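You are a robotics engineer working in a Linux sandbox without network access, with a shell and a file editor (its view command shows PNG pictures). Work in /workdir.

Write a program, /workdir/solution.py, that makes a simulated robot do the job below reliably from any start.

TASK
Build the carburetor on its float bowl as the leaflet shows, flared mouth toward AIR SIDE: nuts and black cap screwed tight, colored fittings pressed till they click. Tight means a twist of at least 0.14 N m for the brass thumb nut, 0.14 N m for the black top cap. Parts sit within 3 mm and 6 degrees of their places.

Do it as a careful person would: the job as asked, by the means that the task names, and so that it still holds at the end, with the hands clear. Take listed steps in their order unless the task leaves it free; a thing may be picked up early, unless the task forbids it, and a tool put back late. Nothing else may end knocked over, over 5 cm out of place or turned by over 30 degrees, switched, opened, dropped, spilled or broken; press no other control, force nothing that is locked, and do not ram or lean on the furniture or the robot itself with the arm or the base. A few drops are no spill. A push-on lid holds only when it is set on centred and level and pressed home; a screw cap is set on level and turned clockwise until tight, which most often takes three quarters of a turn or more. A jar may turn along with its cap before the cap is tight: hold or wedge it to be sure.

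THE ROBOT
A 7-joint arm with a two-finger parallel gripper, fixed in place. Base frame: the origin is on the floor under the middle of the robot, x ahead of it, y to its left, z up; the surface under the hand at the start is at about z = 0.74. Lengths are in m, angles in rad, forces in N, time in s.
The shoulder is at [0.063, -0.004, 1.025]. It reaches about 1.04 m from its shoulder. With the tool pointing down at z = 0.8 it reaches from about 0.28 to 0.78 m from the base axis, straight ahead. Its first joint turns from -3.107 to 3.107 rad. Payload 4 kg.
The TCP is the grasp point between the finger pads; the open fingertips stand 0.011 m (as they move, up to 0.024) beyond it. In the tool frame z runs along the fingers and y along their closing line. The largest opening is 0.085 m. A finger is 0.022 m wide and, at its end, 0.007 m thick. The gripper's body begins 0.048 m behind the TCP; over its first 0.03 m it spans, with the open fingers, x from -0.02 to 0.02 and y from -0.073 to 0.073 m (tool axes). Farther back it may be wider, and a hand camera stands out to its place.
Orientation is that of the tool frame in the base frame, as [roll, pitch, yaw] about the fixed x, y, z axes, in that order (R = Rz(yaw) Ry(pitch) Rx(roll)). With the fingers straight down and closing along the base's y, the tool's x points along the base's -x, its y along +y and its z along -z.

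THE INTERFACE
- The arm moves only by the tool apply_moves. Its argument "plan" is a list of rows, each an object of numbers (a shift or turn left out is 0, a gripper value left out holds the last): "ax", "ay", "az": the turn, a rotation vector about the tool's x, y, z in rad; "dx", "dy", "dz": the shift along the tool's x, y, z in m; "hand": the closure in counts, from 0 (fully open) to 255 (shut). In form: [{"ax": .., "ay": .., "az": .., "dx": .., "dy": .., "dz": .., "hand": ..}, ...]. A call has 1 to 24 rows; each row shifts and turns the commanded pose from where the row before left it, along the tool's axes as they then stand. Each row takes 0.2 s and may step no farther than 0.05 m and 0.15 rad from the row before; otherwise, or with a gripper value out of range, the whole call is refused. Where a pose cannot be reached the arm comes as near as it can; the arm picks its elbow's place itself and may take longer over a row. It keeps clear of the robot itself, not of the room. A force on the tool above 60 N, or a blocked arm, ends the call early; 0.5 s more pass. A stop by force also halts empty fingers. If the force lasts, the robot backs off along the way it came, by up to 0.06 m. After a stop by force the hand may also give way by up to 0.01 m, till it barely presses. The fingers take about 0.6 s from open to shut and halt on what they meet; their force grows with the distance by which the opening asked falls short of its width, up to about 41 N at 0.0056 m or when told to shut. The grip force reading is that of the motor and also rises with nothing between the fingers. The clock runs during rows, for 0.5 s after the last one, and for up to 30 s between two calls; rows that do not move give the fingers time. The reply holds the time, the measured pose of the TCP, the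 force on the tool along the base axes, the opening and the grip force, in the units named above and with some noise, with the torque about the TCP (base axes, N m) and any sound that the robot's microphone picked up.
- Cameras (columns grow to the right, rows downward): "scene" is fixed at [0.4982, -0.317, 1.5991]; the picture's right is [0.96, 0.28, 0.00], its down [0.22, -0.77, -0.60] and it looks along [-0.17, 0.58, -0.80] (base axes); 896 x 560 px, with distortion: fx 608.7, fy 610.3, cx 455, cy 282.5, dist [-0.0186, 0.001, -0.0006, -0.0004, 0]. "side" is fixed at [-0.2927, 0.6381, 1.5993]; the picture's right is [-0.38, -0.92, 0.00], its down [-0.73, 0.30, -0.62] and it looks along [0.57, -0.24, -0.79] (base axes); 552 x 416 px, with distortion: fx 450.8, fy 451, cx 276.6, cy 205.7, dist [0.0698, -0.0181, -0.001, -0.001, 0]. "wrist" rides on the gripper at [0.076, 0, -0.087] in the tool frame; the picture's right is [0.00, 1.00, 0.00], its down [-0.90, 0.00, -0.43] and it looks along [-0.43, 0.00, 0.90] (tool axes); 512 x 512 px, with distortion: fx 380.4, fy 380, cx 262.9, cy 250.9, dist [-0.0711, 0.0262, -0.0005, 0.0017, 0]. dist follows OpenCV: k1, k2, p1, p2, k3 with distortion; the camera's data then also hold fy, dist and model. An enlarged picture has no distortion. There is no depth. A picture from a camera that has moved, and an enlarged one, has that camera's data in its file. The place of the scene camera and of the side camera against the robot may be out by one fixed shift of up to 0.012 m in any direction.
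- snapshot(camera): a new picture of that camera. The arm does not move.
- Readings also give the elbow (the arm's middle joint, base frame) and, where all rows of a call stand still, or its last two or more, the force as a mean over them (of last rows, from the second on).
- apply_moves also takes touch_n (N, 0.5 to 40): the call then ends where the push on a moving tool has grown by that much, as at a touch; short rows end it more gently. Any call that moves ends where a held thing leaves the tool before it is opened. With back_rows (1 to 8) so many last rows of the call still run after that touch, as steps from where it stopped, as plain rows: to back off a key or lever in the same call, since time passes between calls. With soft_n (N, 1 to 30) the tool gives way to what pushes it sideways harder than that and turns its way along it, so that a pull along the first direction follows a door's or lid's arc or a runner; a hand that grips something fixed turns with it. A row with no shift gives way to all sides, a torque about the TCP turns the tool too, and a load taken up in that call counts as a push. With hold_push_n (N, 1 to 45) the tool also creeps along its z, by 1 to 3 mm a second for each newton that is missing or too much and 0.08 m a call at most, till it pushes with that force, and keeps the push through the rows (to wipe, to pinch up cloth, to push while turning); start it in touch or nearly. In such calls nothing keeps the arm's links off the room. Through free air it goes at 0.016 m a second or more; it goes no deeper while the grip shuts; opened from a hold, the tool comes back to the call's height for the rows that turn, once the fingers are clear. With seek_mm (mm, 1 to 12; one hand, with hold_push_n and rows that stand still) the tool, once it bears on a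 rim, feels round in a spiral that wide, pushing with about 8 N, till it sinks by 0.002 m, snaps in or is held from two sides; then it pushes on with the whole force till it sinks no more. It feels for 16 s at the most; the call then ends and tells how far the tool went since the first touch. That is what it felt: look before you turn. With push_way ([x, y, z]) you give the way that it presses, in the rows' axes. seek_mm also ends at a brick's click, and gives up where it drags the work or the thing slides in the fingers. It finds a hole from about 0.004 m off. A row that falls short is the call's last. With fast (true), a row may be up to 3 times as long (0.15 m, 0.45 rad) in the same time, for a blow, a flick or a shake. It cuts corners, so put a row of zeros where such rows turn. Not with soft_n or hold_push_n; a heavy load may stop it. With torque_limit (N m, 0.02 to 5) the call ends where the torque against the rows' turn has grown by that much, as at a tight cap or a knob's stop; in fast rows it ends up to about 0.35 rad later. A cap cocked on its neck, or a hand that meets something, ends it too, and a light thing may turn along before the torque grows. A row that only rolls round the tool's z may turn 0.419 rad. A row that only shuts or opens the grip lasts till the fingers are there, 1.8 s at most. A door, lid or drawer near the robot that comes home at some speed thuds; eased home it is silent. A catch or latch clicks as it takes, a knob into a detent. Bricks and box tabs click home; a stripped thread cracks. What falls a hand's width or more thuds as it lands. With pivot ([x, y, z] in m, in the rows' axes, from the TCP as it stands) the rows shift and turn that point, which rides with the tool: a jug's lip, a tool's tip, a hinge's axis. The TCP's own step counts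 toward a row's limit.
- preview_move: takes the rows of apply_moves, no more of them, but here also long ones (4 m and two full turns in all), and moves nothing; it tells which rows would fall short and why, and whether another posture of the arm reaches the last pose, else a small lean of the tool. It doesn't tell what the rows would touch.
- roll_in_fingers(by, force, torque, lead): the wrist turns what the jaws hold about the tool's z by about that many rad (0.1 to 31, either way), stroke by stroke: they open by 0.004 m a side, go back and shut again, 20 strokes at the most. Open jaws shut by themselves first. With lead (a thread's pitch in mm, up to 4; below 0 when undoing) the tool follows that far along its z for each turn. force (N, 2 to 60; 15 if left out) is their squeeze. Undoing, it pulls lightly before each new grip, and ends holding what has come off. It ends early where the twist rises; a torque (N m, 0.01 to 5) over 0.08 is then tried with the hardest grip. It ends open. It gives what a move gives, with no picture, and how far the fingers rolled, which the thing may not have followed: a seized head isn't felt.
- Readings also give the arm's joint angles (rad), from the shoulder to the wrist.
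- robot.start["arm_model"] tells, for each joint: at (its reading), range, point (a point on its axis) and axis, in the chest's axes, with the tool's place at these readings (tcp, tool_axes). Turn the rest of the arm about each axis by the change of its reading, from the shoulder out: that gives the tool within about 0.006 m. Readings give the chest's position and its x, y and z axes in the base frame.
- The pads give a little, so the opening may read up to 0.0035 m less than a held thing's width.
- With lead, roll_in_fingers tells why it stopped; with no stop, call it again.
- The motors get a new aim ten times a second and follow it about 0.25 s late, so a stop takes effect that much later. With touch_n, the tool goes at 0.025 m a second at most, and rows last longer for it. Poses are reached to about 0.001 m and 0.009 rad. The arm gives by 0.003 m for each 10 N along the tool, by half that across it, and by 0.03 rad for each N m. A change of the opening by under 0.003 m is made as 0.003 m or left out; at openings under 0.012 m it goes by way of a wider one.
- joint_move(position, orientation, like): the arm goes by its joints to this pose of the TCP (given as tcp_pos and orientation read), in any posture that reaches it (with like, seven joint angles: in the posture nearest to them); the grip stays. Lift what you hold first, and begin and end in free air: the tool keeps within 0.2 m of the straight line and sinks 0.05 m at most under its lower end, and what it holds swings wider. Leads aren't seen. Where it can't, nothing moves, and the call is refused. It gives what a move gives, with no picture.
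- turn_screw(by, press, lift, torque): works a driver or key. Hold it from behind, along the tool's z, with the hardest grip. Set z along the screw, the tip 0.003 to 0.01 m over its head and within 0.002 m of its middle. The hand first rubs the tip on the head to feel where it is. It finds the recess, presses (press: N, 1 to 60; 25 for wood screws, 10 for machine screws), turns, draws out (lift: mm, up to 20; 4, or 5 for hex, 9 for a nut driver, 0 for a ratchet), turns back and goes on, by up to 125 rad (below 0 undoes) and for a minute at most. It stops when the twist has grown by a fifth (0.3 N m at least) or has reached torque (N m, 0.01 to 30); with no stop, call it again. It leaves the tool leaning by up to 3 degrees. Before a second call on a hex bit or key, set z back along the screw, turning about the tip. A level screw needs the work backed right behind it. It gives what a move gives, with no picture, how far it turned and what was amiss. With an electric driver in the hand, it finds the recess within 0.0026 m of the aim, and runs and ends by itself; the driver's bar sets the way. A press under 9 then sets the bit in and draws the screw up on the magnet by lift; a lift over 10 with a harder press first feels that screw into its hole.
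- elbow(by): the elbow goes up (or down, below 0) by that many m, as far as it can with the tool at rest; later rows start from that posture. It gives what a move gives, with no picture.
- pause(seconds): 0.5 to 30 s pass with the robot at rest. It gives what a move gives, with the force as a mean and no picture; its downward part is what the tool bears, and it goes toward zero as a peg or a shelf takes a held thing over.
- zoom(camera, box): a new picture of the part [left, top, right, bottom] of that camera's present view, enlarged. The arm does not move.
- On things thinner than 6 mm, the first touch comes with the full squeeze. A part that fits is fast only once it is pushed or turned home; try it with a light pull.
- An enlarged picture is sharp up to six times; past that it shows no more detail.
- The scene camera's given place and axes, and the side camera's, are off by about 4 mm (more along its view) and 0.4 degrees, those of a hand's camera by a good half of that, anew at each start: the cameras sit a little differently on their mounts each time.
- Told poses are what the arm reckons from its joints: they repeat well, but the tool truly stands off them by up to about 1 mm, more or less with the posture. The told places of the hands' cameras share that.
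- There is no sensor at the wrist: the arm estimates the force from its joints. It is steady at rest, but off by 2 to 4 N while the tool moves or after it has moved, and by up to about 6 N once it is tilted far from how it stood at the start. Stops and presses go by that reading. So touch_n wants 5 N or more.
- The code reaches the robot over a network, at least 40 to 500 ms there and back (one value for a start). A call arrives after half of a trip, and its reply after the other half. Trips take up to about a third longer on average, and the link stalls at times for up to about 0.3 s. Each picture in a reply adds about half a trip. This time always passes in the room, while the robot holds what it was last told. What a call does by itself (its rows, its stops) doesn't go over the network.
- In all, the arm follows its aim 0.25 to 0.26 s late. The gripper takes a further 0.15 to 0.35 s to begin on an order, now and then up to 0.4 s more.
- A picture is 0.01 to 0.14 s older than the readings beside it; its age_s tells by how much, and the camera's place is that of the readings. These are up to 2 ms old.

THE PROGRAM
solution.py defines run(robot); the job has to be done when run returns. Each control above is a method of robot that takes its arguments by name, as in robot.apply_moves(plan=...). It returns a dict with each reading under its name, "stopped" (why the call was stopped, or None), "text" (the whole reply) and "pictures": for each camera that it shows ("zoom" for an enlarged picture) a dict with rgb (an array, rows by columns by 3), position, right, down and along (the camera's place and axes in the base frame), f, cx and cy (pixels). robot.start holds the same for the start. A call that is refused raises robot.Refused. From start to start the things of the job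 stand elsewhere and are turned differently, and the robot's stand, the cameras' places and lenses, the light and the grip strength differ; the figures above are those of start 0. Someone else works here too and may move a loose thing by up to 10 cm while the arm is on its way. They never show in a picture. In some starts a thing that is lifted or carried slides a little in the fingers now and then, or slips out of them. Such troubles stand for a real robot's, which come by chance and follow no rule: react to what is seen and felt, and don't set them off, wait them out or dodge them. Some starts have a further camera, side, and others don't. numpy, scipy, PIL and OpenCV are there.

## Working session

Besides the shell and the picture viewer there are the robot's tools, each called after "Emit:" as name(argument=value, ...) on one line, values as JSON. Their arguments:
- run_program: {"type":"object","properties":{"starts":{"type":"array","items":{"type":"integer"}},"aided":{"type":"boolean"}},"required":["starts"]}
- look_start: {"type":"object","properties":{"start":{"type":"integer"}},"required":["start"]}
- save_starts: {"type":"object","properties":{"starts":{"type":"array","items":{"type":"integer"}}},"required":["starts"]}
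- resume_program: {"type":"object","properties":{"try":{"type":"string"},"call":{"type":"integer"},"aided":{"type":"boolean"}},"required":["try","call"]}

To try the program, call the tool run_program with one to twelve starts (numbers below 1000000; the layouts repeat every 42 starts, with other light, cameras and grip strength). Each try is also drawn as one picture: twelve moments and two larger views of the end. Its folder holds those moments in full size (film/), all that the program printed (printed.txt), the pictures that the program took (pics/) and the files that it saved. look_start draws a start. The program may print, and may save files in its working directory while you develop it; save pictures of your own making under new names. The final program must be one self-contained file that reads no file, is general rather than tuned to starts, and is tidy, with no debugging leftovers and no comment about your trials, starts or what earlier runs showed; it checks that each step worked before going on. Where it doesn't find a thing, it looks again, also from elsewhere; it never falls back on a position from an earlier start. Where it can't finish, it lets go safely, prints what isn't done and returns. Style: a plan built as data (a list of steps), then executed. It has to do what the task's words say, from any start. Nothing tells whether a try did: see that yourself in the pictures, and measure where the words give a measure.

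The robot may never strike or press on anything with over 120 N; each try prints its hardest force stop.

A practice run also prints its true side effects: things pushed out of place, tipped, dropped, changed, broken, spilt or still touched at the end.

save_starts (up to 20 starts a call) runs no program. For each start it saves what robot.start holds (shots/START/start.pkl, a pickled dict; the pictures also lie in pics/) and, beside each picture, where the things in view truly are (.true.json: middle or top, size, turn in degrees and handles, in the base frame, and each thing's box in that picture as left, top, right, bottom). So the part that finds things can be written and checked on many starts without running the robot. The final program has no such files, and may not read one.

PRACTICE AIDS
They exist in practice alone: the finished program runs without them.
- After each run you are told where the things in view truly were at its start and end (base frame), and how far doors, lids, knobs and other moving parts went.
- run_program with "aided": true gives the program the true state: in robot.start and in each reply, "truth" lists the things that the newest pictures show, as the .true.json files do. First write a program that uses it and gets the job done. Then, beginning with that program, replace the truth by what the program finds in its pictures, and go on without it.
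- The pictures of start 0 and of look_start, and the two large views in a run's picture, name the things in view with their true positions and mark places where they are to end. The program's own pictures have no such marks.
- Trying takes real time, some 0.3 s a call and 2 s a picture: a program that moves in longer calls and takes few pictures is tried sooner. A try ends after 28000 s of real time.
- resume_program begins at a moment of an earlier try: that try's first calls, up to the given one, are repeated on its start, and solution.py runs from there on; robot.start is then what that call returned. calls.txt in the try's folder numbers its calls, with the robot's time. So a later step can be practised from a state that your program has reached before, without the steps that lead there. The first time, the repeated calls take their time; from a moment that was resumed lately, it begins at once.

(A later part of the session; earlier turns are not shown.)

```bash
cd /workdir; cat dev/src/80_builder.py
```

```text
# ------------------------------------------------------------------ the work

TOUCH, BEARING, FIRM_PINCH, HARDEST_PRESS, TIGHT = 6, 22, 35, 50, 0.14
SEATED = np.array([3 * MM, 6 * DEG, 5.5 * DEG])
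FEELING_ROUND = np.vstack([np.zeros((2, 3)), 1.2 * MM * circle(Z, 5), 2.4 * MM * circle(Z, 8)])


class Builder(Finder):
    """Carries out the steps of the plan."""

    def __init__(self, robot):
        super().__init__(robot)
        self.gripped, self.plainness = None, 1.0

    def measure_hold(self, view):
        """Measure how the held part sits in the fingers, in which it may have slid down or swung."""
        part, across = self.held, view.tool[:3, 1]
        down = unit(across[2] * across - Z)
        axes, pads = np.c_[np.cross(across, down), across, down], put(view.tool, (fingertip(self.grip) - 5 * MM) * Z)
        expected = view.tool @ inv(self.gripped)
        spins = part.kind is BODY
        part.pose, met = fit(part.kind.shape, expected, [view], (0.6, 0.5, 2, 0.5, 1.2, 0.5 + 2 * spins), axes)
        needed = max(met + 0.15, 0.8 * self.plainness)
        slips = product((0, 3, 7, 12), (0, -8, 8, -20, 20), (0, -5, 5) if spins else (0,))
        for slid, angle, turn in slips if met < 0.8 * self.plainness else ():
            guess = shift(slid * MM * down) @ about(pads, across, angle * DEG) @ expected @ turned(Z, turn * DEG)
            T, share = fit(part.kind.shape, guess, [view], (1.5, 0.5, 3, 1, 6, 1 + 2 * spins), axes)
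            if share - 0.004 * abs(angle) > needed:
                part.pose, met, needed = T, share, share
        self.hold = inv(part.pose) @ view.tool
        change = untwist(inv(expected) @ part.pose)
        self.note("hold", round(float(met), 2), untwist(inv(view.tool) @ part.pose @ self.gripped) / np.repeat((MM, DEG), 3))
        if norm(change[:3]) > 2 * MM or norm(change[3:]) > 3 * DEG:
            self.gripped = self.hold

    def pick(self, thing, grasp):
        arm = self.arm
        self.spread(grasp.width + SPARE)
        self.travel(backed(thing.pose @ grasp.pose, HOVER))
        self.confirm(thing)
        self.moved(arm.slide(backed(thing.pose @ grasp.pose, 0.6 * HOVER)))
        for _ in range(2):
            if not arm.slide(thing.pose @ grasp.pose, 3 * MM, touch_n=TOUCH):
                break
        self.plainness = self.confirm(thing)
        off = put(inv(arm.tool), thing.middle) - put(inv(grasp.pose), thing.kind.shape.middle)
        self.note("off", off / MM)
        if norm(off) > 4 * MM:
            raise Lost(f"the fingers did not get round the {thing.kind.name}")
        arm.jaws(grasp.width - grasp.give - thing.kind.squeeze * MM)
        if not -grasp.give - 5 * MM < arm.width - grasp.width < 5 * MM:
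            arm.jaws(grasp.width + SPARE)
            raise Lost(f"the fingers missed the {thing.kind.name}")
        self.held, self.grip = thing, arm.width
        self.hold = self.gripped = shift(grasp.pose[:3, :3] @ (off * (-1, 0, -1))) @ grasp.pose
        for T in self.planner.way_out(thing, arm.aim):
            self.moved(arm.slide(T, 6 * MM))
        self.measure_hold(self.camera.look(thing.corners))

    def line_up(self, place):
        """Bring the held part just over its place; gives its pose there, and how far over that it is to be let go."""
        part, space = self.held, Space(self.scene, self.held)
        ways = (self.planner.delivery(replace(place, drop=place.drop + more * MM), self.hold, self.grip, space, margin * MM)
                for margin, more in ((2, 0), (0.8, 0), (0.8, 2), (0, 2)))
        seat, height = next(filter(None, ways), (None, None))
        if seat is None:
            raise Trouble(f"there is no room to put the {part.kind.name} in its place")
        self.travel(raised(seat @ self.hold, place.entry + 15 * MM))
        planned = seat
        for gap in (4 * MM, 2 * MM):
            view = self.camera.look(np.vstack([part.corners, ball(seat[:3, 3] + place.entry * Z, 30 * MM)]))
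            self.measure_hold(view)
            if place.onto:
                known = place.onto.pose
                self.measure(place.onto, [view], 0.6, (1.5, 1, 0.7, 0.5))
                seat, place.onto.pose = place.onto.pose @ inv(known) @ planned, known
                self.note("onto", (seat - planned)[:3, 3] / MM)
            self.moved(self.arm.slide(raised(seat @ self.hold, place.entry + gap), 5 * MM))
        return seat, height

    def over(self, seat):
        """How far the held part is over its seat."""
        return (self.arm.tool @ inv(self.hold) - seat)[2, 3]

    def lower(self, place):
        """Bring the held part down into its place, feeling round for it if it catches; gives its pose there."""
        arm = self.arm
        seat, height = self.line_up(place)
        for tried, aside in enumerate(FEELING_ROUND):
            def tool(over):
                return shift(aside) @ raised(seat @ self.hold, over)

            if tried:
                self.moved(arm.slide(raised(arm.tool, 5 * MM)))
                self.measure_hold(self.camera.look(self.held.corners))
                self.moved(arm.slide(tool(self.over(seat))))
            for push, aim in ((TOUCH, height or -2 * MM), (2 * TOUCH, height - 7 * MM)):
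                arm.slide(tool(aim), 1.5 * MM, touch_n=push)
                self.moved(None)
                self.note("over", self.over(seat) / MM)
                if self.over(seat) < max(height, place.stop) + 2.5 * MM:
                    if push > TOUCH:
                        arm.slide(tool(max(self.over(seat), height)))
                    return seat
        raise Trouble(f"the {self.held.kind.name} does not go into its place")

    def let_go(self, T):
        arm, part = self.arm, self.held
        arm.jaws(self.grip + 8 * MM)
        part.pose, part.score, self.held = T, 1, None
        self.moved(arm.slide(backed(arm.aim, 45 * MM), 8 * MM))

    def set_aside(self):
        """Put the held part down on a free spot of the table, at rest if it can be, else as it hangs in the fingers."""
        arm, part, shape = self.arm, self.held, self.held.kind.shape
        self.moved(arm.slide(raised(arm.aim, 0.07)))
        spots, space = self.planner.free_spots(part, 0.55), Space(self.scene, part)
        places = [Place(shift(spot) @ AROUND @ rest, drop=MM) for rest, spot in product(part.kind.rests, spots)]
        for spot in spots:
            T = pose(pointing(arm.outward(spot))) @ inv(self.hold)
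            low = min(lowest(shape, T), lowest(hand_shape(self.grip + 7 * MM), T @ self.hold) - MM)
            places.append(Place((shift(spot - np.r_[put(T, shape.middle)[:2], low]) @ T)[None], drop=MM))
        for place in places:
            if self.planner.delivery(place, self.hold, self.grip, space, MM):
                return self.let_go(self.lower(place))

    def press(self, part):
        """Push a fitting home with the tips of the shut fingers, harder and harder till it clicks."""
        arm = self.arm
        arm.jaws(0)
        T = self.planner.fingertips_on(part)
        self.travel(raised(T, 15 * MM))
        idle = arm.force[2]
        arm.slide(raised(T, -3 * MM), 1.5 * MM, touch_n=TOUCH)
        for _ in range(16):
            push, off = arm.force[2] - idle, (arm.tool - T)[:3, 3]
            self.note("pressed", off / MM, arm.force, arm.sounds)
            if self.clicked() or push > HARDEST_PRESS or norm(off[:2]) > 3 * MM or off[2] < -4 * MM:
                break
            if arm.follow([shift((*-off[:2], -3.5 * MM)) @ arm.aim]):
                break
        self.moved(arm.follow(straight(arm.aim, T, 8 * MM) + straight(T, raised(T, 45 * MM), 15 * MM)))
        return self.clicked() or push > HARDEST_PRESS

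    def clicked(self):
        return any(word in str(self.arm.sounds) for word in ("snap", "click"))

    def let_twist(self):
        """Turn on a little, open the fingers and turn on again; gives the torque that went with the grip."""
        arm, torques = self.arm, []
        for number, angle in enumerate((10, 3, 3, 1, 1, 1)):
            if number == 3:
                arm.jaws(self.grip + 7 * MM)
            arm.follow([arm.aim @ turned(Z, angle * DEG)])
            torques.append(arm.torque[2])
        self.note("twist", np.mean(torques[:3]) - np.mean(torques[3:]), np.array(torques) * 100)
        return np.mean(torques[:3]) - np.mean(torques[3:])

    def arc_here(self, T):
        """The free turn of the hand at this place that begins nearest to how it is turned now: its first pose and its angle."""
        space = Space(self.scene, self.held)
        for margin in (2 * MM, 0.5 * MM):
            for first, angle in self.planner.arcs(T, self.grip, space, margin):
                if between(first[:3, 0], self.arm.aim[:3, 0]) < 25 * DEG:
                    return first, angle - 5 * DEG
        raise Trouble(f"there is no room to turn the {self.held.kind.name}")

    def bear_round(self, seat, start, arc):
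        """Turn a nut on with the fingertips bearing on its rim, which twists it harder than a weak pinch does."""
        arm, opening = self.arm, 15 * MM
        top = raised(start, self.held.kind.shape.top + fingertip(opening) - (start - seat)[2, 3])
        for _ in range(2):
            arm.slide(raised(arm.aim, (top - arm.aim)[2, 3] + 6 * MM), 10 * MM)
            arm.aim = arm.tool
            arm.jaws(opening)
            arm.roll_back(raised(top, 4 * MM))
            idle = arm.force[2]
            for depth in range(4, 20, 3):
                if arm.force[2] - idle < BEARING:
                    arm.follow([raised(top, -depth * MM)] * 2)
            self.note("bearing", arm.force, arm.width / MM, (arm.tool - top)[:3, 3] / MM)
            arm.follow([arm.aim @ turned(Z, turn) for turn in np.linspace(0, arc, 2 + int(arc / 0.25))])
            self.note("borne", arm.force, arm.width / MM, (arm.tool - top)[:3, 3] / MM)
        arm.slide(raised(arm.aim, (top - arm.aim)[2, 3] + 6 * MM), 10 * MM)

    def screw(self, seat, pitch):
        """Turn the held part home, stroke by stroke, till the mean twist of six strokes shows it tight; tells whether it did."""
        arm, part, hold = self.arm, self.held, self.hold
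        grip = part.kind.grips[0]
        deep = pose(pointing(0), ((grip.zone[1] - grip.bite - 1) * MM + fingertip(self.grip)) * Z)
        start, full_arc = self.arc_here(seat @ deep)
        arc = full_arc - between(start[:3, 0], arm.aim[:3, 0])
        first = height = self.over(seat)
        twists = []
        while True:
            nearly_home = height < pitch * arc / (2 * np.pi) + 0.5 * MM
            angle = arc - 19 * DEG * nearly_home
            starting, height = height > first - MM, max(height - pitch * angle / (2 * np.pi), 0)
            low = raised(seat, height - (1.5 if starting else 0.4) * MM)
            turns = np.linspace(0, angle, 2 + int(angle / (0.14 if starting else 0.3)))
            arm.follow([low @ turned(Z, -turn) @ hold for turn in turns], torque_limit=0.4)
            if nearly_home:
                weak = part.kind is NUT and arm.pinch < FIRM_PINCH
                twists.append(self.let_twist())
                tight = len(twists) >= 6 and min(np.mean(twists[-6:]), np.mean(twists[-3:])) > TIGHT
                if tight or len(twists) == 30:
                    if weak:
                        self.bear_round(seat, start, full_arc)
                    return tight
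            else:
                arm.jaws(self.grip + 7 * MM)
            hold, arc = inv(seat) @ start, full_arc
            arm.roll_back(raised(seat, height) @ hold)
            arm.jaws(self.grip - part.kind.squeeze * MM if len(twists) < 12 else 0)
            self.moved(None)

    def square_up(self, part, seat):
        """Push on a float's inner face with the edges of both fingertips, which turns it square on its pin."""
        arm, opening, lean = self.arm, 20 * MM, 32 * DEG
        out = unit((seat - self.scene.the(BOWL).pose)[:3, 3] * (1, 1, 0))
        along, across = -np.cos(lean) * Z - np.sin(lean) * out, np.cos(lean) * out - np.sin(lean) * Z
        edge = seat[:3, 3] + (FLOAT.shape.top - 3 * MM) * Z - 15.5 * MM * out
        point = edge - fingertip(opening) * along - 11 * MM * across
        space = Space(self.scene, part)
        tools = [pose(np.c_[x, np.cross(along, x), along], point) for x in (across, -across)]
        tools = [T for T in tools
                 if space.clear([raised(T, 8 * MM), raised(T, 35 * MM)], hand_shape(opening), 2 * MM) and arm.reaches(T)[0]]
        if tools:
            T = tools[arm.solve(tools)[1].argmin()]
            self.spread(opening)
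            self.travel(raised(T, 35 * MM))
            self.moved(arm.slide(raised(T, 6 * MM)))
            arm.slide(T, MM, touch_n=1.5 * TOUCH)
            arm.slide(shift(4 * MM * out) @ arm.aim, 0.7 * MM, touch_n=1.5 * TOUCH)
            self.note("squared", (arm.tool - T)[:3, 3] @ out / MM, (arm.tool - T)[2, 3] / MM, arm.force)
            self.moved(arm.follow([raised(T, MM), raised(T, 8 * MM), raised(T, 35 * MM)]))

    def inspect(self, part, seat, count):
        """Measure a part that should be on its seat, in so many further views.

        Gives how far its top is off, how far it leans and how far it is turned, or inf if it does not show there.
        """
        kind, top = part.kind, shift(part.kind.shape.top * Z)
        views = [self.camera.look(part.corners)] + (self.views_of(part.corners, count, 0.18 + kind.shape.reach) if count else [])
        play = 0.7 if len(views) == 1 else 2
        fits = [fit(kind.shape, raised(seat, height * MM) @ turned(Z, turn * DEG), views,
                    (play, play, 3, 2 * play, 2 * play, 6 * bool(kind.sides)), screens=self.screens(part)) + (height,)
                for height, turn in product((0, 4, 8, 14, 20), (0, -7, 7) if kind is FLOAT else (0,))]
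        part.pose, met, _ = max(fits, key=lambda entry: entry[1] - 0.005 * entry[2])
        off = untwist(inv(seat @ top) @ part.pose @ top)
        self.note("check", round(float(met), 2), off / np.repeat((MM, DEG), 3))
        return np.array([norm(off[:3]), norm(off[3:5]), abs(off[5])]) if met > 0.5 else np.full(3, np.inf)

    def mount(self, step, place):
        """Put the held part in its place and fasten it; tells whether it then sits there."""
        part, fast = self.held, False
        self.arm.sounds.clear()
        seat = self.lower(place)
        if step.way == "screw":
            fast = self.screw(seat, step.pitch * MM)
        self.let_go(seat)
        if step.way == "press":
            fast = self.clicked() or self.press(part) or self.press(part)
        allowed = 2 * SEATED if fast else SEATED
        off = self.inspect(part, seat, 2 * (step.kind in (FLOAT, BODY)))
        for _ in range(3 * (step.way == "square")):
            if off[0] < 2 * allowed[0] and off[2] > 2.5 * DEG:
                self.square_up(part, seat)
                off = self.inspect(part, seat, 2)
        if (off > allowed).any():
            part.pose = seat
            off = self.inspect(part, seat, 3)
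        if (off > allowed).any():
            return False
        part.pose, part.loose = part.pose if step.kind is BODY else seat, False
        if step.way in ("screw", "press") and not fast:
            print(f"Not sure that this is fast: {step.name}")
        return True

    def do(self, step):
        """Bring a part to its seat, by way of other places if it has to be taken anew; after trouble, begin again."""
        part, troubles = None, 0
        for _ in range(16):
            try:
                part = self.find(step.kind, part)
                move = self.planner.next_move(part, step)
                if not move:
                    raise (Hopeless if troubles > 1 else Trouble)(f"there is no room to take the {step.kind.name}")
                grasp, place = move
                self.note("grasp", grasp.key, grasp.give)
                self.pick(part, grasp)
                if not place.onto or place.onto.kind is not step.onto:
                    self.let_go(self.lower(place))
                elif self.mount(step, place):
                    return
                else:
                    raise Trouble(f"the {step.kind.name} does not sit in its place")
            except Hopeless:
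                raise
            except (Trouble, self.robot.Refused) as trouble:
                print(f"{step.name}: {trouble}")
                self.note("trouble", trouble)
                troubles += 1
                self.free_hand()
                if troubles == 8 or self.held:
                    break
        raise Trouble(f"the {step.kind.name} could not be mounted")

    def free_hand(self):
        """Put down what the hand holds, and draw it back."""
        for _ in range(3):
            with suppress(Trouble):
                if self.held:
                    self.set_aside()
        self.arm.slide(backed(self.arm.aim, 45 * MM), 10 * MM)

    def stand_clear(self):
        self.free_hand()
        with suppress(Trouble):
            self.travel(pose(pointing(self.heading), 0.42 * level(self.heading) + (self.scene.table + 0.33) * Z))


def run(robot):
    builder, left = Builder(robot), list(PLAN)
    try:
        builder.survey()
        while left:
            builder.do(left[0])
            print(f"Done: {left.pop(0).name}")
    except (Trouble, robot.Refused) as trouble:
        print(f"Stopped: {trouble}. Not done: {'; '.join(step.name for step in left)}.")
    builder.stand_clear()
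```

```bash
cd /workdir; cat dev/src/20_shapes.py dev/src/25_kinds.py
```

```text
# ---------------------------------------------------------------- the parts

STUDS, PINS = (-64, 64), (-16, 16)
INLET_BOSS, CHOKE_BOSS, VENT_BOSS = (28, -20, 44), (0, 36, 60), (0, -38, 60)
RACK_HOLES, RACK_TOP, CRADLE_TOP = (-90, -30, 30, 90), 30, 14


def bowl_shape():
    s = Shape().block("wood", (-80, -45, 0), (80, 45, 18)).frame(80, 45, 18)
    s.line((-30, -45.1, 3.4), (30, -45.1, 3.4)).line((-30, -45.1, 3.4), (-30, -45.1, 18)).line((30, -45.1, 3.4), (30, -45.1, 18))
    for k, stud, pin in zip((-1, 1), STUDS, PINS):
        s.block("steel", (-34, k * 25.6, 18), (34, k * 27.4, 51.5)).block("steel", (k * 32.6, -27, 18), (k * 34.6, 27, 51.5))
        s.block("steel", (k * 34, -9.1, 45), (k * 72.5, 9.1, 51.2))
        s.line((k * 35, -9.1, 51.2), (k * 72.5, -9.1, 51.2), (k * 72.5, 9.1, 51.2), (k * 35, 9.1, 51.2))
        s.line((-30, k * 27.4, 51.5), (30, k * 27.4, 51.5)).line((-30, k * 25.6, 51.5), (30, k * 25.6, 51.5))
        s.line((k * 32.6, -23, 51.5), (k * 32.6, 23, 51.5))
        s.lathe("steel", (2.95, 52), (2.95, 72.5), (2, 74), at=(stud, 0)).ring((stud, 0, 74), 2)
        s.lathe("steel", (1.5, 24), (1.5, 50), at=(pin, 0))
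        for side in (-1, 1):
            s.line(*[np.array((k * 68, side * 34, 24)) + 5.6 * level((30 + 60 * n) * DEG) for n in range(7)])
    return s.block("steel", (-33, -26, 18), (33, 26, 23))


def rack_shape():
    s = Shape().block("teak", (-115, -15, 0), (115, 15, RACK_TOP)).frame(114.6, 14.6, RACK_TOP)
    for x in RACK_HOLES:
        s.ring((x, 0, RACK_TOP), 4.2)
    return s


def cradle_shape():
    s = Shape().block("teak", (-30, -40, 0), (30, 40, 4))
    for k in (-1, 1):
        s.block("teak", (k * 22, -40, 0), (k * 28, 40, CRADLE_TOP))
        s.line(*[(k * x, y, CRADLE_TOP) for x, y in ((22, 40), (28, 40), (28, -40), (22, -40), (22, 40))])
    return s


def stand_shape():
    s = Shape().plate("steel", (-210, -87, 2), (210, -87, 2), (210, 87, 2), (-210, 87, 2))
    for y in (-87, -83):
        s.plate("steel", (-210, y, 2), (210, y, 2), (210, y + 143, 270), (-210, y + 143, 270))
    for x in (-127, 127):
        s.plate("steel", (x, -82, 2), (x, 75, 2), (x, 14, 182))
    s.line((-210, -87, 2), (210, -87, 2)).line((-210, -80, 2), (-210, 87, 2), (210, 87, 2), (210, -80, 2))
    return s.line((-210, -87, 2), (-210, 56, 270), (210, 56, 270), (210, -87, 2))


def float_shape():
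    s = Shape().block("black", (-11.8, -20.7, 0.3), (11.8, 20.7, 23.8)).frame(11.8, 20.7, 23.7).frame(11.8, 20.7, 0.3)
    for x, y in product((-11.8, 11.8), (-20.7, 20.7)):
        s.line((x, y, 0.3), (x, y, 23.7))
    return s.rings((4.2, 0), (4.2, 24))


def gasket_shape():
    s = Shape()
    for k, stud in zip((-1, 1), STUDS):
        s.block("mint", (-35, k * 22, 0), (35, k * 28, 3)).block("mint", (k * 29, -28, 0), (k * 35, 28, 3))
        s.block("mint", (k * 34, -10, 0), (k * 75, 10, 3))
        for z in (0, 3):
            s.line(*[(k * x, k * y, z) for x, y in ((35, 28), (35, 10), (75, 10), (75, -10), (35, -10), (35, -28), (-35, -28))])
            s.ring((stud, 0, z), 3.7)
    return s.frame(29, 22, 0).frame(29, 22, 3)


def body_shape():
    s = Shape((17.86, 78)).block("steel", (-34.5, -27.4, 0), (34.5, 27.4, 4.8)).block("steel", (-74.5, -9.4, 0), (74.5, 9.4, 3.9))
    for k, stud in zip((-1, 1), STUDS):
        s.line(*[(k * x, k * y, 4.8) for x, y in ((34.5, 10), (34.5, 27.4), (-34.5, 27.4), (-34.5, 10))])
        s.line(*[(k * x, y, 3.9) for x, y in ((35, 9.4), (74.5, 9.4), (74.5, -9.4), (35, -9.4))]).ring((stud, 0, 3.9), 3.66)
    s.lathe("steel", (20.5, 4), (20.5, 68), (18.85, 68), (18.85, 78)).rings((20.5, 68), (18.85, 78), (17.86, 78))
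    for (x, y, z), radius, foot in ((INLET_BOSS, 6.75, 5), (CHOKE_BOSS, 7.65, 46), (VENT_BOSS, 7.65, 47)):
        s.lathe("steel", (radius, foot), (radius, z), at=(x, y)).rings((radius, z), (4.6, z), at=(x, y))
    s.cone("steel", (0, -50, 28), (0, -26, 28), 22, 18.5).cone("steel", (0, -26, 28), (0, 46, 28), 18.5, 18.5)
    return s.ring((0, -50, 28), 22, Y).ring((0, 46, 28), 18.5, Y)


def nut_shape():
    s = Shape().lathe("brass", (7.9, 0), (7.9, 9), (11, 9), (11, 30))
    return s.rings((7.8, 0.2), (11, 8.9), (10.9, 30))


def inlet_shape():
    s = Shape().lathe("steel", (2.6, 0), (3.6, 1), (3.6, 9), (7, 9), (7, 23), (3, 23), (3, 30), (4, 30), (2.8, 36))
    return s.rings((2.6, 0), (7, 9), (7, 22.5), (4, 30), (2.8, 36))


def choke_shape():
    s = Shape().lathe("brass", (2.6, 0), (3.6, 1), (3.6, 9), (6.8, 9), (6.8, 13)).lathe("blue", (8, 13), (8, 24.5), (6.7, 26))
    return s.rings((2.6, 0), (6.8, 9), (8, 13), (6.7, 26))


def vent_shape():
    s = Shape().lathe("brass", (2.6, 0), (3.6, 1), (3.6, 9), (7, 9), (7, 21), (8.5, 21), (8.5, 25))
    return s.rings((2.6, 0), (7, 9), (8.5, 21), (8.3, 25))


def slide_shape():
    s = Shape((12.9, 58)).lathe("mirror", (15.9, 0), (15.9, 57)).lathe("dusk", (15.9, 57), (15.9, 58))
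    return s.rings((15.9, 0), (15.9, 58), (12.9, 58), (12.9, 52.5), (3.5, 52.5))


def needle_shape():
    return Shape().lathe("brass", (1.35, 0), (1.35, 54.5), (5, 54.5), (5, 66)).rings((1, 0.3), (4.9, 54.7), (4.8, 65.7))


def spring_shape():
    s = Shape()
    for x, y, _ in 9 * circle(Z, 24):
        s.lathe("wire", (1.1, 0), (1.1, 23), at=(x, y), outlined=False)
    return s.lathe("air", (10.1, 0), (10.1, 22)).rings((10.1, 1), (10.1, 22.7), (8.5, 23))


def cap_shape():
    s = Shape().lathe("black", (23.8, 0), (23.8, 25)).lathe("brass", (4, 25), (4, 35), (3, 36))
    return s.rings((23.7, 0.7), (23.6, 25), (3, 36))


def boot_shape():
    return Shape().lathe("red", (8, 0), (8, 16), (4.1, 26.5), (3.4, 27)).rings((8, 0), (4.1, 26.5))


@dataclass
class Grip:
    """Where the fingers can take a part (mm): its width, the stretch of its axis that has this width,
    how much of that the pads had best cover, and the closing line (None: any)."""
    width: float
    zone: tuple
    bite: float
    across: np.ndarray = None


@dataclass(eq=False)
class Kind:
    """A sort of thing. sides: how often it looks the same in a turn about its axis (0: round)."""
    name: str
    shape: Shape
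    colour: str
    sides: int = 0
    tilts: tuple = ((0, 0),)
    grips: tuple = ()
    peg: float = 0
    reversible: bool = False
    squeeze: float = 8
    sure: float = 0.62

    @cached_property
    def rests(self):
        """Its poses at rest on a level top, with its middle over the origin."""
        rests = []
        for about_x, about_y in self.tilts:
            T = turned(Y, about_y * DEG) @ turned(X, about_x * DEG)
            rests.append(shift(-np.r_[put(T, self.shape.middle)[:2], put(T, self.shape.corners)[:, 2].min()]) @ T)
        return rests


@dataclass(eq=False)
class Thing:
    kind: Kind
    pose: np.ndarray
    score: float = 0
    loose: bool = True

    @property
    def middle(self):
        return put(self.pose, self.kind.shape.middle)

    @property
    def corners(self):
        return put(self.pose, self.kind.shape.corners)

    def covers(self, point):
        return (abs(put(inv(self.pose), point)[:2]) < self.kind.shape.corners[:, :2].max(0)).all()


UPRIGHT, LYING, UPENDED = (0, 0), (0, 90), (0, 180)
BOWL = Kind("float bowl", bowl_shape(), "wood", 2)
RACK = Kind("rack", rack_shape(), "teak", 2)
CRADLE = Kind("cradle", cradle_shape(), "teak", 2)
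STAND = Kind("leaflet stand", stand_shape(), "steel", 1)
FLOAT = Kind("float", float_shape(), "black", 2, (UPRIGHT, LYING, (90, 0)),
             (Grip(24, (0, 24), 8, X), Grip(42, (0, 24), 8, Y)), reversible=True)
GASKET = Kind("gasket", gasket_shape(), "mint", 2, (UPRIGHT,), (Grip(56, (0, 3), 1.5, Y),), reversible=True, squeeze=2, sure=0.45)
BODY = Kind("carburetor body", body_shape(), "steel", 1, (UPRIGHT,), (Grip(41, (46, 68), 15, X),), sure=0.45)
NUT = Kind("thumb nut", nut_shape(), "brass", 0, (UPRIGHT, LYING, UPENDED), (Grip(22, (9, 30), 12),), squeeze=22)
INLET = Kind("white fuel inlet", inlet_shape(), "steel", 0, (LYING,), (Grip(14, (9, 23), 8),), 9)
CHOKE = Kind("blue choke plunger", choke_shape(), "blue", 0, ((0, 92), UPENDED), (Grip(16, (13, 25), 9),), 9)
VENT = Kind("yellow vent cap", vent_shape(), "brass", 0, ((0, 84), UPENDED), (Grip(17, (14, 25), 8),), 9)
SLIDE = Kind("throttle slide", slide_shape(), "dusk", 0, (UPRIGHT, LYING), (Grip(32, (0, 58), 10),), sure=0.45)
NEEDLE = Kind("jet needle", needle_shape(), "brass", 0, ((0, 86),), (Grip(10, (54.5, 66), 7),), 25, sure=0.45)
SPRING = Kind("slide spring", spring_shape(), "wire", 0, (UPRIGHT, LYING), (Grip(20, (0, 23), 8),), reversible=True)
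CAP = Kind("black top cap", cap_shape(), "black", 0, (UPRIGHT, LYING), (Grip(48, (0, 25), 11),), squeeze=2.5)
BOOT = Kind("red cable boot", boot_shape(), "red", 0, (UPRIGHT, LYING), (Grip(16, (0, 16), 10),))


@dataclass
class Step:
    """One step of the leaflet. Lengths are in mm.

    seat: the part's place on the thing that it goes onto. entry: how far over its seat it first meets that thing.
    stop: how far over its seat it comes to rest until it is pressed or screwed. drop: how far over its seat
    it may be let go. lean: how far the hand may lean (degrees). pitch: of its thread.
    """
    name: str
    way: str
    kind: Kind
    onto: Kind
    seat: tuple
    entry: float
    stop: float = 0
    drop: float = 0
    lean: float = 30
    pitch: float = 0


def in_boss(boss):
    return *boss[:2], boss[2] - 9


PLAN = [
    Step("first float on its pin", "square", FLOAT, BOWL, (PINS[0], 0, 24), entry=28, drop=20),
    Step("second float on its pin", "square", FLOAT, BOWL, (PINS[1], 0, 24), entry=28, drop=20),
    Step("gasket over the studs", "set", GASKET, BOWL, (0, 0, 52), entry=22, drop=5),
    Step("body over the studs", "set", BODY, BOWL, (0, 0, 55), entry=19),
    Step("first thumb nut", "screw", NUT, BOWL, (STUDS[0], 0, 59.5), entry=14.5, stop=6, lean=0, pitch=1),
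    Step("second thumb nut", "screw", NUT, BOWL, (STUDS[1], 0, 59.5), entry=14.5, stop=6, lean=0, pitch=1),
    Step("white inlet in the side boss", "press", INLET, BODY, in_boss(INLET_BOSS), entry=9, stop=1, drop=4, lean=45),
    Step("blue choke in the rear boss", "press", CHOKE, BODY, in_boss(CHOKE_BOSS), entry=9, stop=1, drop=4, lean=45),
    Step("yellow vent in the front boss", "press", VENT, BODY, in_boss(VENT_BOSS), entry=9, stop=1, drop=4, lean=45),
    Step("slide in the tower", "set", SLIDE, BODY, (0, 0, 12), entry=66, drop=30),
    Step("needle in the slide", "set", NEEDLE, BODY, (0, 0, 10), entry=60, drop=30),
    Step("spring in the slide", "set", SPRING, BODY, (0, 0, 64.5), entry=14, drop=8),
    Step("black cap on the tower", "screw", CAP, BODY, (0, 0, 68.7), entry=10, stop=6, lean=0, pitch=2),
    Step("red boot on the cap", "press", BOOT, CAP, (0, 0, 25.5), entry=11, stop=2, drop=4, lean=60),
]
```

```bash
cd /workdir; cat dev/src/40_view.py dev/src/50_scene.py
```

```text
# ----------------------------------------------------------------- pictures

class View:
    """A picture without distortion, with its camera's pose and what the hand hides in it."""

    def __init__(self, picture):
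        self.rgb, self.focal, self.centre = picture["rgb"], picture["f"], np.array([picture["cx"], picture["cy"]])
        if picture.get("dist") is not None:
            lens = np.array([[self.focal, 0, picture["cx"]], [0, picture["fy"], picture["cy"]], [0, 0, 1]])
            plain = lens.copy()
            plain[1, 1] = self.focal
            self.rgb = cv2.undistort(self.rgb, lens, np.array(picture["dist"], float), None, plain)
        axes = Rotation.from_matrix(np.array([picture["right"], picture["down"], picture["along"]]).T)
        self.told = self.pose = pose(axes.as_matrix(), picture["position"])
        self.size = np.array(self.rgb.shape[1::-1])
        self.blind, self.tone = np.zeros(self.rgb.shape[:2], np.uint8), np.zeros(3)
        if picture.get("dist") is not None:
            self.blind[~self.rgb.any(2) & ~np.pad(np.ones(self.size[::-1] - 40, bool), 20)] = 1

    @cached_property
    def smooth(self):
        return cv2.GaussianBlur(self.rgb.astype(np.float32), (0, 0), 0.7)

    @cached_property
    def tint(self):
        """Redness, blueness and lightness of each pixel."""
        red, green, blue = np.log(self.smooth + 10).transpose(2, 0, 1)
        return np.dstack([red - green, blue - green, green])

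    @cached_property
    def colours(self):
        """Which pixels can be of which colour, judged against the table's tone."""
        red, blue, light = (self.tint - self.tone).transpose(2, 0, 1)
        mint = (red - 0.3 * light < -0.3) & (blue < 0.1)
        table = (red < 0.1) & (blue < 0.2) & ~mint
        return {"table": table, "mint": mint, "blue": blue > 0.3, "red": (red > 0.95) & (blue > -0.75),
                "teak": (red < 1.05) & (red + 0.15 * np.minimum(blue, 0) > 0.46),
                "brass": (red - 0.1 * np.minimum(blue + 0.3, 0) > 0.15) & (red + 0.1 * blue < 0.48)
                & (blue + 0.3 * (0.5 - light) < -0.05) & (light > -1.1),
                "wood": (red > 0.24) & (red < 0.5) & (blue < 0.08) & (light > -1.1),
                "steel": (red > 0.08) & (red < 0.36) & (blue > -0.15) & (blue < 0.3) & (light > -1),
                "black": (red > 0.08) & (red < 0.55) & (blue + 0.5 * light > -1.7) & (blue < 0.3) & (light < -0.05)
                & ((blue > -0.1) | (light < -1)),
                "wire": (red > 0.06) & (red < 0.33) & (blue > -0.05) & (blue < 0.3),
                "dusk": red > 0.12, "no paper": table | (red > 0.6) & (light > -0.8)}

    def patch(self, point, radius, count):
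        """The part of the picture within radius of a point, count pixels across."""
        part, at = copy(self), self.pixels(point)
        for cached in ("smooth", "tint", "colours"):
            part.__dict__.pop(cached, None)
        scale = count / (2 * radius * self.focal / self.depth(point))
        warp = np.c_[scale * np.eye(2), count / 2 - scale * at]
        rgb = cv2.GaussianBlur(self.rgb, (0, 0), 0.35 / scale) if scale < 0.6 else self.rgb
        part.rgb = cv2.warpAffine(rgb, warp, (count, count), borderMode=cv2.BORDER_REPLICATE)
        part.blind = cv2.warpAffine(self.blind, warp, (count, count), flags=cv2.INTER_NEAREST, borderValue=1)
        part.focal, part.centre, part.size = scale * self.focal, warp @ (*self.centre, 1), np.array([count, count])
        return part

    def depth(self, points):
        return (points - self.pose[:3, 3]) @ self.pose[:3, 2]

    def pixels(self, points):
        seen = put(inv(self.pose), points)
        return self.focal * seen[..., :2] / np.maximum(seen[..., 2:], 0.005) + self.centre

    def ground(self, pixels, z):
        """Where the rays of these pixels meet the level z."""
        pixels = np.asarray(pixels, float)
        rays = np.concatenate([(pixels - self.centre) / self.focal, np.ones_like(pixels[..., :1])], -1) @ self.pose[:3, :3].T
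        return self.pose[:3, 3] + rays * (z - self.pose[2, 3]) / np.minimum(rays[..., 2:], -1e-3)

    def sample(self, layer, pixels, outside=0):
        spot = np.round(pixels).astype(int)
        inside = ((spot >= 2) & (spot < self.size - 2)).all(-1)
        spot = np.clip(spot, 0, self.size - 1)
        return np.where(inside, layer[spot[..., 1], spot[..., 0]], outside)

    def draw(self, shape, T):
        """The shape's picture, as the number of each pixel's colour in shape.colours (0: not there)."""
        layer = np.zeros(self.blind.shape, np.uint8)
        seen = put(inv(self.pose) @ T, shape.corners)
        at = np.round(8 * (self.focal * seen[:, :2] / np.maximum(seen[:, 2:], 0.005) + self.centre)).astype(np.int32)
        for piece, number in sorted(shape.pieces, key=lambda entry: -seen[entry[0], 2].min()):
            if seen[piece, 2].min() > 0.005:
                cv2.fillConvexPoly(layer, cv2.convexHull(at[piece]), number, shift=3)
        return layer

    def edges_near(self, spots, ways, reach):
        """For each model edge: its normal in the picture, the way to the best edge there, and that edge's weight."""
        at = self.pixels(spots)
        along = unit(self.pixels(spots + 1e-4 * ways) - at)
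        normal = along[:, ::-1] * (1, -1)
        reach = max(reach * self.focal / np.median(self.depth(spots)), 2.5)
        gap = max(0.5, reach / 16)
        count = int(reach / gap) + 3
        steps = np.arange(-count, count + 1) * gap
        profile = 0
        for side in (-1.5, 0, 1.5):
            where = ((at + side * along)[:, None] + steps[:, None] * normal[:, None]).astype(np.float32)
            profile = profile + cv2.remap(self.smooth, where, None, cv2.INTER_CUBIC, borderMode=cv2.BORDER_REPLICATE) / 3
        slope = norm(profile[:, 2:] - profile[:, :-2]) / (2 * gap)
        before, peak, after = slope[:, :-2], slope[:, 1:-1], slope[:, 2:]
        merit = ((peak >= before) & (peak > after)) * np.minimum(peak, 25) ** 0.7 * np.exp(-1.4 * (steps[2:-2] / reach) ** 2)
        best = np.arange(len(spots)), merit.argmax(1)
        between_steps = 0.5 * (before - after)[best] / ((before - 2 * peak + after)[best] - 1e-9)
        way = steps[2:-2][best[1]] + gap * np.clip(between_steps, -1, 1)
        return normal, way, (merit[best] > 0) * np.clip((peak[best] - 1.5) / 6, 0, 1)


def fit(shape, T, views, slack, axes=np.eye(3), screens=(), reaches=(3, 2, 1.5, 1, 0.7, 0.5, 0.5), mount=None):
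    """Move a shape till its edges lie on those in the views.

    slack tells how far it may be off along and about the axes (mm, degrees), and screens are
    (shape, pose) pairs that may hide it. A mount (the camera's error as a twist) is improved too.
    In a single view the apparent size is left free, as it tells too little about the distance.
    Returns the pose and the share of the edges that were met.
    """
    frame = pose(axes, put(T, shape.middle))
    local, move, met = inv(frame) @ T, np.zeros(6), []
    firm = 1 / np.r_[np.maximum(slack, 1e-3) * np.repeat((MM, DEG), 3), np.repeat((3 * MM, 0.3 * DEG), 3), 0.03] ** 2
    for reach in np.array(reaches) * MM:
        A, b, met = np.diag(firm), -firm * np.r_[move, np.zeros(6) if mount is None else mount, 0], []
        for view in views:
            eye = view.pose[:3, 3]
            spots, ways = shape.edges(put(inv(T), eye))
            spots, ways = put(T, spots), ways @ T[:3, :3].T
            shown = view.sample(view.blind, view.pixels(spots), 1) == 0
            for screen, where in screens:
                shown &= ~screen.hides(put(inv(where), spots), put(inv(where), eye))
            if shown.sum() < 8:
                continue
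            spots = spots[shown]
            normal, way, weight = view.edges_near(spots, ways[shown], reach)
            seen = put(inv(view.pose), spots)
            pixel = seen[:, 2] / view.focal
            miss, blur = way * pixel, max(0.3 * MM, 0.8 * np.median(pixel))
            pull = np.c_[normal, -(normal * seen[:, :2]).sum(1) / seen[:, 2]]
            push = pull @ view.pose[:3, :3].T @ axes
            arms = put(inv(frame), spots)
            J = np.c_[push, np.cross(arms, push), -pull, -np.cross(seen, pull), (arms * push).sum(1) * (len(views) == 1)]
            J[:, 6:12] *= mount is not None
            met += list(weight * (abs(miss) < 1.5 * blur))
            weight = weight / (1 + (miss / max(0.3 * reach, 0.6 * blur)) ** 2) * min(1, 40 / len(spots)) / blur ** 2
            A += J.T @ (J * weight[:, None])
            b += J.T @ (weight * miss)
        step = np.linalg.solve(A, b)
        move += step[:6]
        T = frame @ twist(move) @ local
        if mount is not None:
            mount += step[6:12]
            for view in views:
                view.pose = view.told @ twist(mount)
    return T, np.mean(met) if met else 0.0


class Camera:
    """The camera on the hand."""

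    def __init__(self, arm):
        self.arm, self.error, self.tone = arm, np.zeros(6), np.zeros(3)
        self.first = View(arm.robot.start["pictures"]["wrist"])
        self.told, self.count = inv(arm.tool) @ self.first.told, 1

    @property
    def mount(self):
        return self.told @ twist(self.error)

    def gaze(self, point, heading, lean, distance):
        """The tool's pose from which the camera looks at a point."""
        axes = pointing(heading, lean)
        return pose(axes, point - axes @ put(self.mount, distance * Z))

    def look(self, points=None, margin=8 * MM):
        """A picture of the whole view, or an enlarged one round the points."""
        if points is None:
            view = View(self.arm.robot.snapshot(camera="wrist")["pictures"]["wrist"])
        else:
            self.first.pose = self.arm.tool @ self.mount
            at, size = self.first.pixels(points), self.first.size
            side = np.ptp(at, axis=0).max() + 2 * margin * self.first.focal / self.first.depth(points).mean()
            side = int(np.clip(side, size.min() / 6, size.min()))
            left, top = (int(n) for n in np.clip((at.min(0) + at.max(0) - side) / 2, 0, size - side))
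            view = View(self.arm.robot.zoom(camera="wrist", box=[left, top, left + side, top + side])["pictures"]["zoom"])
        self.count += 1
        self.told = self.told @ twist(untwist(inv(self.arm.tool @ self.told) @ view.told) / self.count * (self.count < 20))
        view.pose = view.told @ twist(self.error)
        view.tool = self.arm.aim = self.arm.tool = view.told @ inv(self.told)
        view.blind |= view.draw(hand_shape(self.arm.width), view.tool) > 0
        view.tone = self.tone
        return view


# ---------------------------------------------------------- what stands where

FARTHEST = 1.0


def grown(mask, pixels):
    size = 2 * max(int(round(pixels)), 1) + 1
    return cv2.dilate(mask.astype(np.uint8), cv2.getStructuringElement(cv2.MORPH_ELLIPSE, (size, size))) > 0


def explained(view, things):
    """The pixels that show these things or the hand."""
    known = view.blind > 0
    for thing in things:
        shape, depth = thing.kind.shape, view.depth(thing.middle)
        beyond_frame = (abs(view.pixels(thing.middle) - view.size / 2) - view.size / 2).max()
        if depth > 0.03 and beyond_frame < 2 * shape.reach * view.focal / depth:
            layer = view.draw(shape, thing.pose)
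            known |= grown(layer > 0, max(3 * MM, 0.04 * shape.reach) * view.focal / depth) & np.any(
                [view.colours[colour] for colour in shape.colours if colour in view.colours], axis=0)
            if not any(colour in ("teak", "wood") for colour in shape.colours):
                known |= grown(layer > 0, 2 * MM * view.focal / depth)
    return known


class Outline:
    """Compares a kind's coloured outline with one spot of a picture."""

    def __init__(self, view, kind, point, play, others):
        self.shape = kind.shape
        radius = 1.15 * self.shape.reach + play
        count = int(np.clip(2 * radius / (0.8 * MM), 64, 160))
        self.view, self.pixel = view.patch(point, radius, count), 2 * radius / count
        self.play = max(int(play / self.pixel), 1)
        self.free = ~explained(self.view, others)
        self.masks = {number + 1: self.view.colours[colour] & self.free
                      for number, colour in enumerate(self.shape.colours) if colour in self.view.colours}

    def match(self, T):
        """How well it matches at best near this pose (0 to 1), the share of it in sight, and the pixel of its middle."""
        def overlap(mask, stencil):
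            inner = stencil[self.play:-self.play, self.play:-self.play]
            return cv2.matchTemplate(mask.astype(np.float32), inner.astype(np.float32), cv2.TM_CCORR)

        layer = self.view.draw(self.shape, T)
        inside = np.isin(layer, list(self.masks))
        rim = grown(inside, max(4 * MM, 0.15 * self.shape.reach) / self.pixel) & (layer == 0)
        hit = sum(overlap(mask, layer == number) for number, mask in self.masks.items())
        sight, whole = overlap(self.free, inside), inside.sum() + 1
        score = hit / (0.7 * sight + 0.3 * whole + overlap(np.any(list(self.masks.values()), axis=0), rim))
        row, column = np.unravel_index(score.argmax(), score.shape)
        return score[row, column], sight[row, column] / whole, self.view.pixels(put(T, self.shape.middle)) + (column, row) - self.play

    def settle(self, T):
        """The score and the pose of the best match, with the thing shifted on its level."""
        score, _, pixel = self.match(T)
        middle = put(T, self.shape.middle)
        return score, shift(self.view.ground(pixel, middle[2]) - middle) @ T


def swung(T, shape, angle):
    """The pose turned about the upright through the shape's middle."""
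    return about(put(T, shape.middle), Z, angle) @ T


class Scene:
    """The table, which lies at or near the given point, the things known on it, and points on whatever else stands there."""

    def __init__(self, near):
        self.near, self.table, self.things = near, 0.74, []
        self.top, self.clutter = np.zeros((0, 3)), np.zeros((0, 3))

    def the(self, kind):
        return next((thing for thing in self.things if thing.kind is kind), None)

    def others(self, thing):
        return [other for other in self.things if other is not thing]

    def loose_at(self, thing):
        return [other for other in self.things if other.loose and norm((other.middle - thing.middle)[:2]) < 12 * MM]

    def enter(self, thing):
        """Add a thing, in place of any loose one that was thought to be there."""
        self.things = [other for other in self.things if other not in self.loose_at(thing)] + [thing]

    @contextmanager
    def supposing(self, thing):
        things = self.things
        self.enter(thing)
        try:
            yield
        finally:
            self.things = things

    def hole(self, number):
        rack = self.the(RACK)
        return put(rack.pose, np.array([RACK_HOLES[number], 0, RACK_TOP]) * MM)

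    def on_table(self, points, margin=0.0):
        planes = ConvexHull(self.top[:, :2]).equations
        return (points[..., :2] @ planes[:, :2].T + planes[:, 2]).max(-1) < -margin

    def find_table(self, views):
        """Take the nearest green patch of the table's level for its top; gives the top's tone in these views."""
        cells = grid(np.arange(-1.2, 1.2, 0.02), np.arange(-1.2, 1.2, 0.02), [self.table])
        tints = np.array([[view.sample(view.tint[..., k] * (view.blind == 0), view.pixels(cells)) for view in views] for k in range(3)])
        red, blue, light = tints
        green = (red < -0.04) & (-0.55 < blue) & (blue < 0) & (light > 3.8)
        patches = ndimage.label(ndimage.binary_opening(green.any(0).reshape(120, 120)))[0].ravel()
        if not patches.any():
            raise Trouble("no table is in sight")
        nearness = np.exp(-(norm((cells - self.near)[:, :2]) / 0.3) ** 2)
        top = patches == 1 + np.bincount(patches, nearness)[1:].argmax()
        self.top = np.unique(np.vstack([self.top, cells[top]]), axis=0)
        return np.median(tints[:, green & top], axis=1)

    def seeds(self, view, kind, others):
        """Pixels amid blobs of the kind's colour that lie on the table, the likeliest first."""
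        known = explained(view, others)
        mask = view.colours[kind.colour] & ~known
        if kind is STAND:
            places = grid(*[np.arange(-FARTHEST, FARTHEST, 0.12)] * 2, [self.table + kind.shape.middle[2]])
            found = view.pixels(places[self.on_table(places, -0.05)])
            return found[view.sample(cv2.blur(mask.astype(np.float32), (15, 15)), found) > 0.5]
        pixel = view.depth(view.ground(view.size / 2, self.table)) / view.focal
        own = 1 + kind.shape.colours.index(kind.colour)
        sample = view.patch(view.ground(view.size / 2, self.table), kind.shape.reach * 1.5, 64)
        area = (sample.draw(kind.shape, shift(view.ground(view.size / 2, self.table)) @ kind.rests[0]) == own).mean()
        area *= (3 * kind.shape.reach / pixel) ** 2
        near, wide = (2 * int(n * kind.shape.reach / pixel) + 1 for n in (0.75, 1.5))
        ground = cv2.blur((view.colours["table"] | known & (view.blind == 0)).astype(np.float32), (wide + 8, wide + 8))
        blobs, seeds = ndimage.label(mask & ~view.colours["table"])[0], []
        apart = (blobs > 0) & (np.bincount(blobs.ravel())[blobs] < near ** 2 * 2)
        for layer in (apart, mask):
            amount = cv2.GaussianBlur(cv2.blur(layer.astype(np.float32), (near, near)), (0, 0), near / 6) * near ** 2
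            peaks = (amount == cv2.dilate(amount, np.ones((near, near)))) & (amount > 0.08 * area) & (ground > 0.3)
            found = np.argwhere(peaks)[np.argsort(-np.minimum(amount[peaks] / area, 0.5) - ground[peaks]), ::-1]
            places = view.ground(found, self.table + kind.shape.middle[2])
            found = found[self.on_table(places, -0.02) & (norm(places[:, :2]) < FARTHEST)][:6]
            seeds += [pixel for pixel in found if all(norm(pixel - other) > near / 4 for other in seeds)]
        return seeds

    def poses_at(self, view, pixel, kind):
        """The rests that a thing can have with its middle at this pixel, and whether it is free to shift there."""
        poses = []
        for support in (0, CRADLE_TOP * MM) if kind is GASKET else (0,):
            for rest in kind.rests:
                middle = view.ground(pixel, self.table + support + put(rest, kind.shape.middle)[2])
                if support or not any(fixed.kind in (BOWL, RACK, CRADLE) and fixed.covers(middle) for fixed in self.things):
                    poses.append(shift((*middle[:2], self.table + support)) @ rest)
        for number in range(len(RACK_HOLES)) if kind.peg and self.the(RACK) else ():
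            T = shift(self.hole(number) - kind.peg * MM * Z)
            head = put(T, kind.shape.middle * 1.4)
            if norm(view.ground(pixel, head[2]) - head) < 20 * MM:
                poses.append(T)
        return poses

    def match_at(self, view, pixel, kind, others):
        """The best pose for each way to rest at this pixel, as things with their scores."""
        shape, found = kind.shape, []
        for T in self.poses_at(view, pixel, kind):
            play = 4 * MM + (0 if kind.peg and T[2, 2] > 0.99 else 0.5 * shape.reach)
            rounds = [np.arange(0, 180 if kind.sides == 2 else 360, 15), (-10, -5, 0, 5, 10), (-3, 0, 3)]
            for angles in [(0,)] if kind.sides == 0 and abs(T[2, 2]) > 0.99 else rounds:
                outline = Outline(view, kind, put(T, shape.middle), play, others)
                score, T = max((outline.settle(swung(T, shape, angle * DEG)) for angle in angles), key=lambda pair: pair[0])
                play = max(0.4 * play, 3 * MM)
            found.append(Thing(kind, T, score))
        return found

    def spot(self, kind, views, others):
        """Likely places of a thing of this kind, the best first."""
        found, tried = [], []
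        seeds = [(view, pixel) for view in views for pixel in self.seeds(view, kind, others)]
        for view, pixel in sorted(seeds, key=lambda seed: norm(seed[1] - seed[0].size * (0.5, 0.4))):
            place = view.ground(pixel, self.table + kind.shape.middle[2])
            if sum(norm(place - earlier) < 0.6 * kind.shape.reach for earlier in tried) < 2:
                tried.append(place)
                found += [thing for thing in self.match_at(view, pixel, kind, others) if thing.score > 0.25]
        found = sorted(found, key=lambda thing: -thing.score)[:20]
        for thing in found:
            thing.score = self.likeness(thing, views, others)
        return sorted(found, key=lambda thing: -thing.score)

    def likeness(self, thing, views, others):
        """How well the views that show its place agree with a thing (0 to 1)."""
        total, weights = 0, 0.1
        for view in views:
            if view.depth(thing.middle) > 0.05 and (abs(view.pixels(thing.middle) / view.size - 0.5) < 0.5).all():
                score, sight, _ = Outline(view, thing.kind, thing.middle, 3 * MM, others).match(thing.pose)
                total, weights = total + sight ** 2 * score, weights + sight ** 2
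        return total / weights

    def find_stand(self, views, steady):
        """A leaflet stand whose edges show in the steady views and which covers no bare table, or None."""
        found = []
        for guess in self.spot(STAND, views, self.things)[:6:2]:
            for aside, angle in ((0, 0), (80, 0), (-80, 0), (0, 15), (0, -15)):
                T, met = fit(STAND.shape, guess.pose @ shift(aside * MM * X) @ turned(Z, angle * DEG), steady,
                             (30, 30, 0, 0, 0, 5), reaches=(30, 30, 20, 20, 10, 10, 5, 3, 2))
                bare = np.concatenate([view.colours["no paper"][(view.draw(STAND.shape, T) > 0) & (view.blind == 0)]
                                       for view in steady])
                found.append(Thing(STAND, T, met - 10 * bare.sum() / (len(bare) + 1), False))
        return max((stand for stand in found if stand.score > 0.45), key=lambda stand: stand.score, default=None)

    def carve(self, views):
        """Keep as clutter the space over the table that no view shows to be free."""
        cell = 10 * MM
        low, high = self.top.min(0), self.top.max(0)
        axes = np.arange(low[0], high[0], cell), np.arange(low[1], high[1], cell), self.table + np.arange(cell / 2, 0.34, cell)
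        points = grid(*axes)
        left = np.flatnonzero(np.repeat(self.on_table(points[::len(axes[2])], 0.02), len(axes[2])))
        for view, doubt in views:
            free = view.colours["table"] & (view.blind == 0)
            for thing in self.things:
                free |= grown(view.draw(thing.kind.shape, thing.pose), doubt * view.focal / max(view.depth(thing.middle), 0.2))
            free = cv2.morphologyEx(free.astype(np.uint8), cv2.MORPH_CLOSE, np.ones((2, 2))) & (view.blind == 0)
            room = view.sample(cv2.distanceTransform(free, cv2.DIST_L2, 3), view.pixels(points[left]))
            left = left[room * view.depth(points[left]) / view.focal < doubt]
        solid = np.zeros([len(axis) for axis in axes], bool)
        solid.flat[left] = True
        solid = np.logical_and.accumulate(solid, axis=2)
        self.clutter = points[(solid & ~ndimage.binary_erosion(solid)).ravel()]
```

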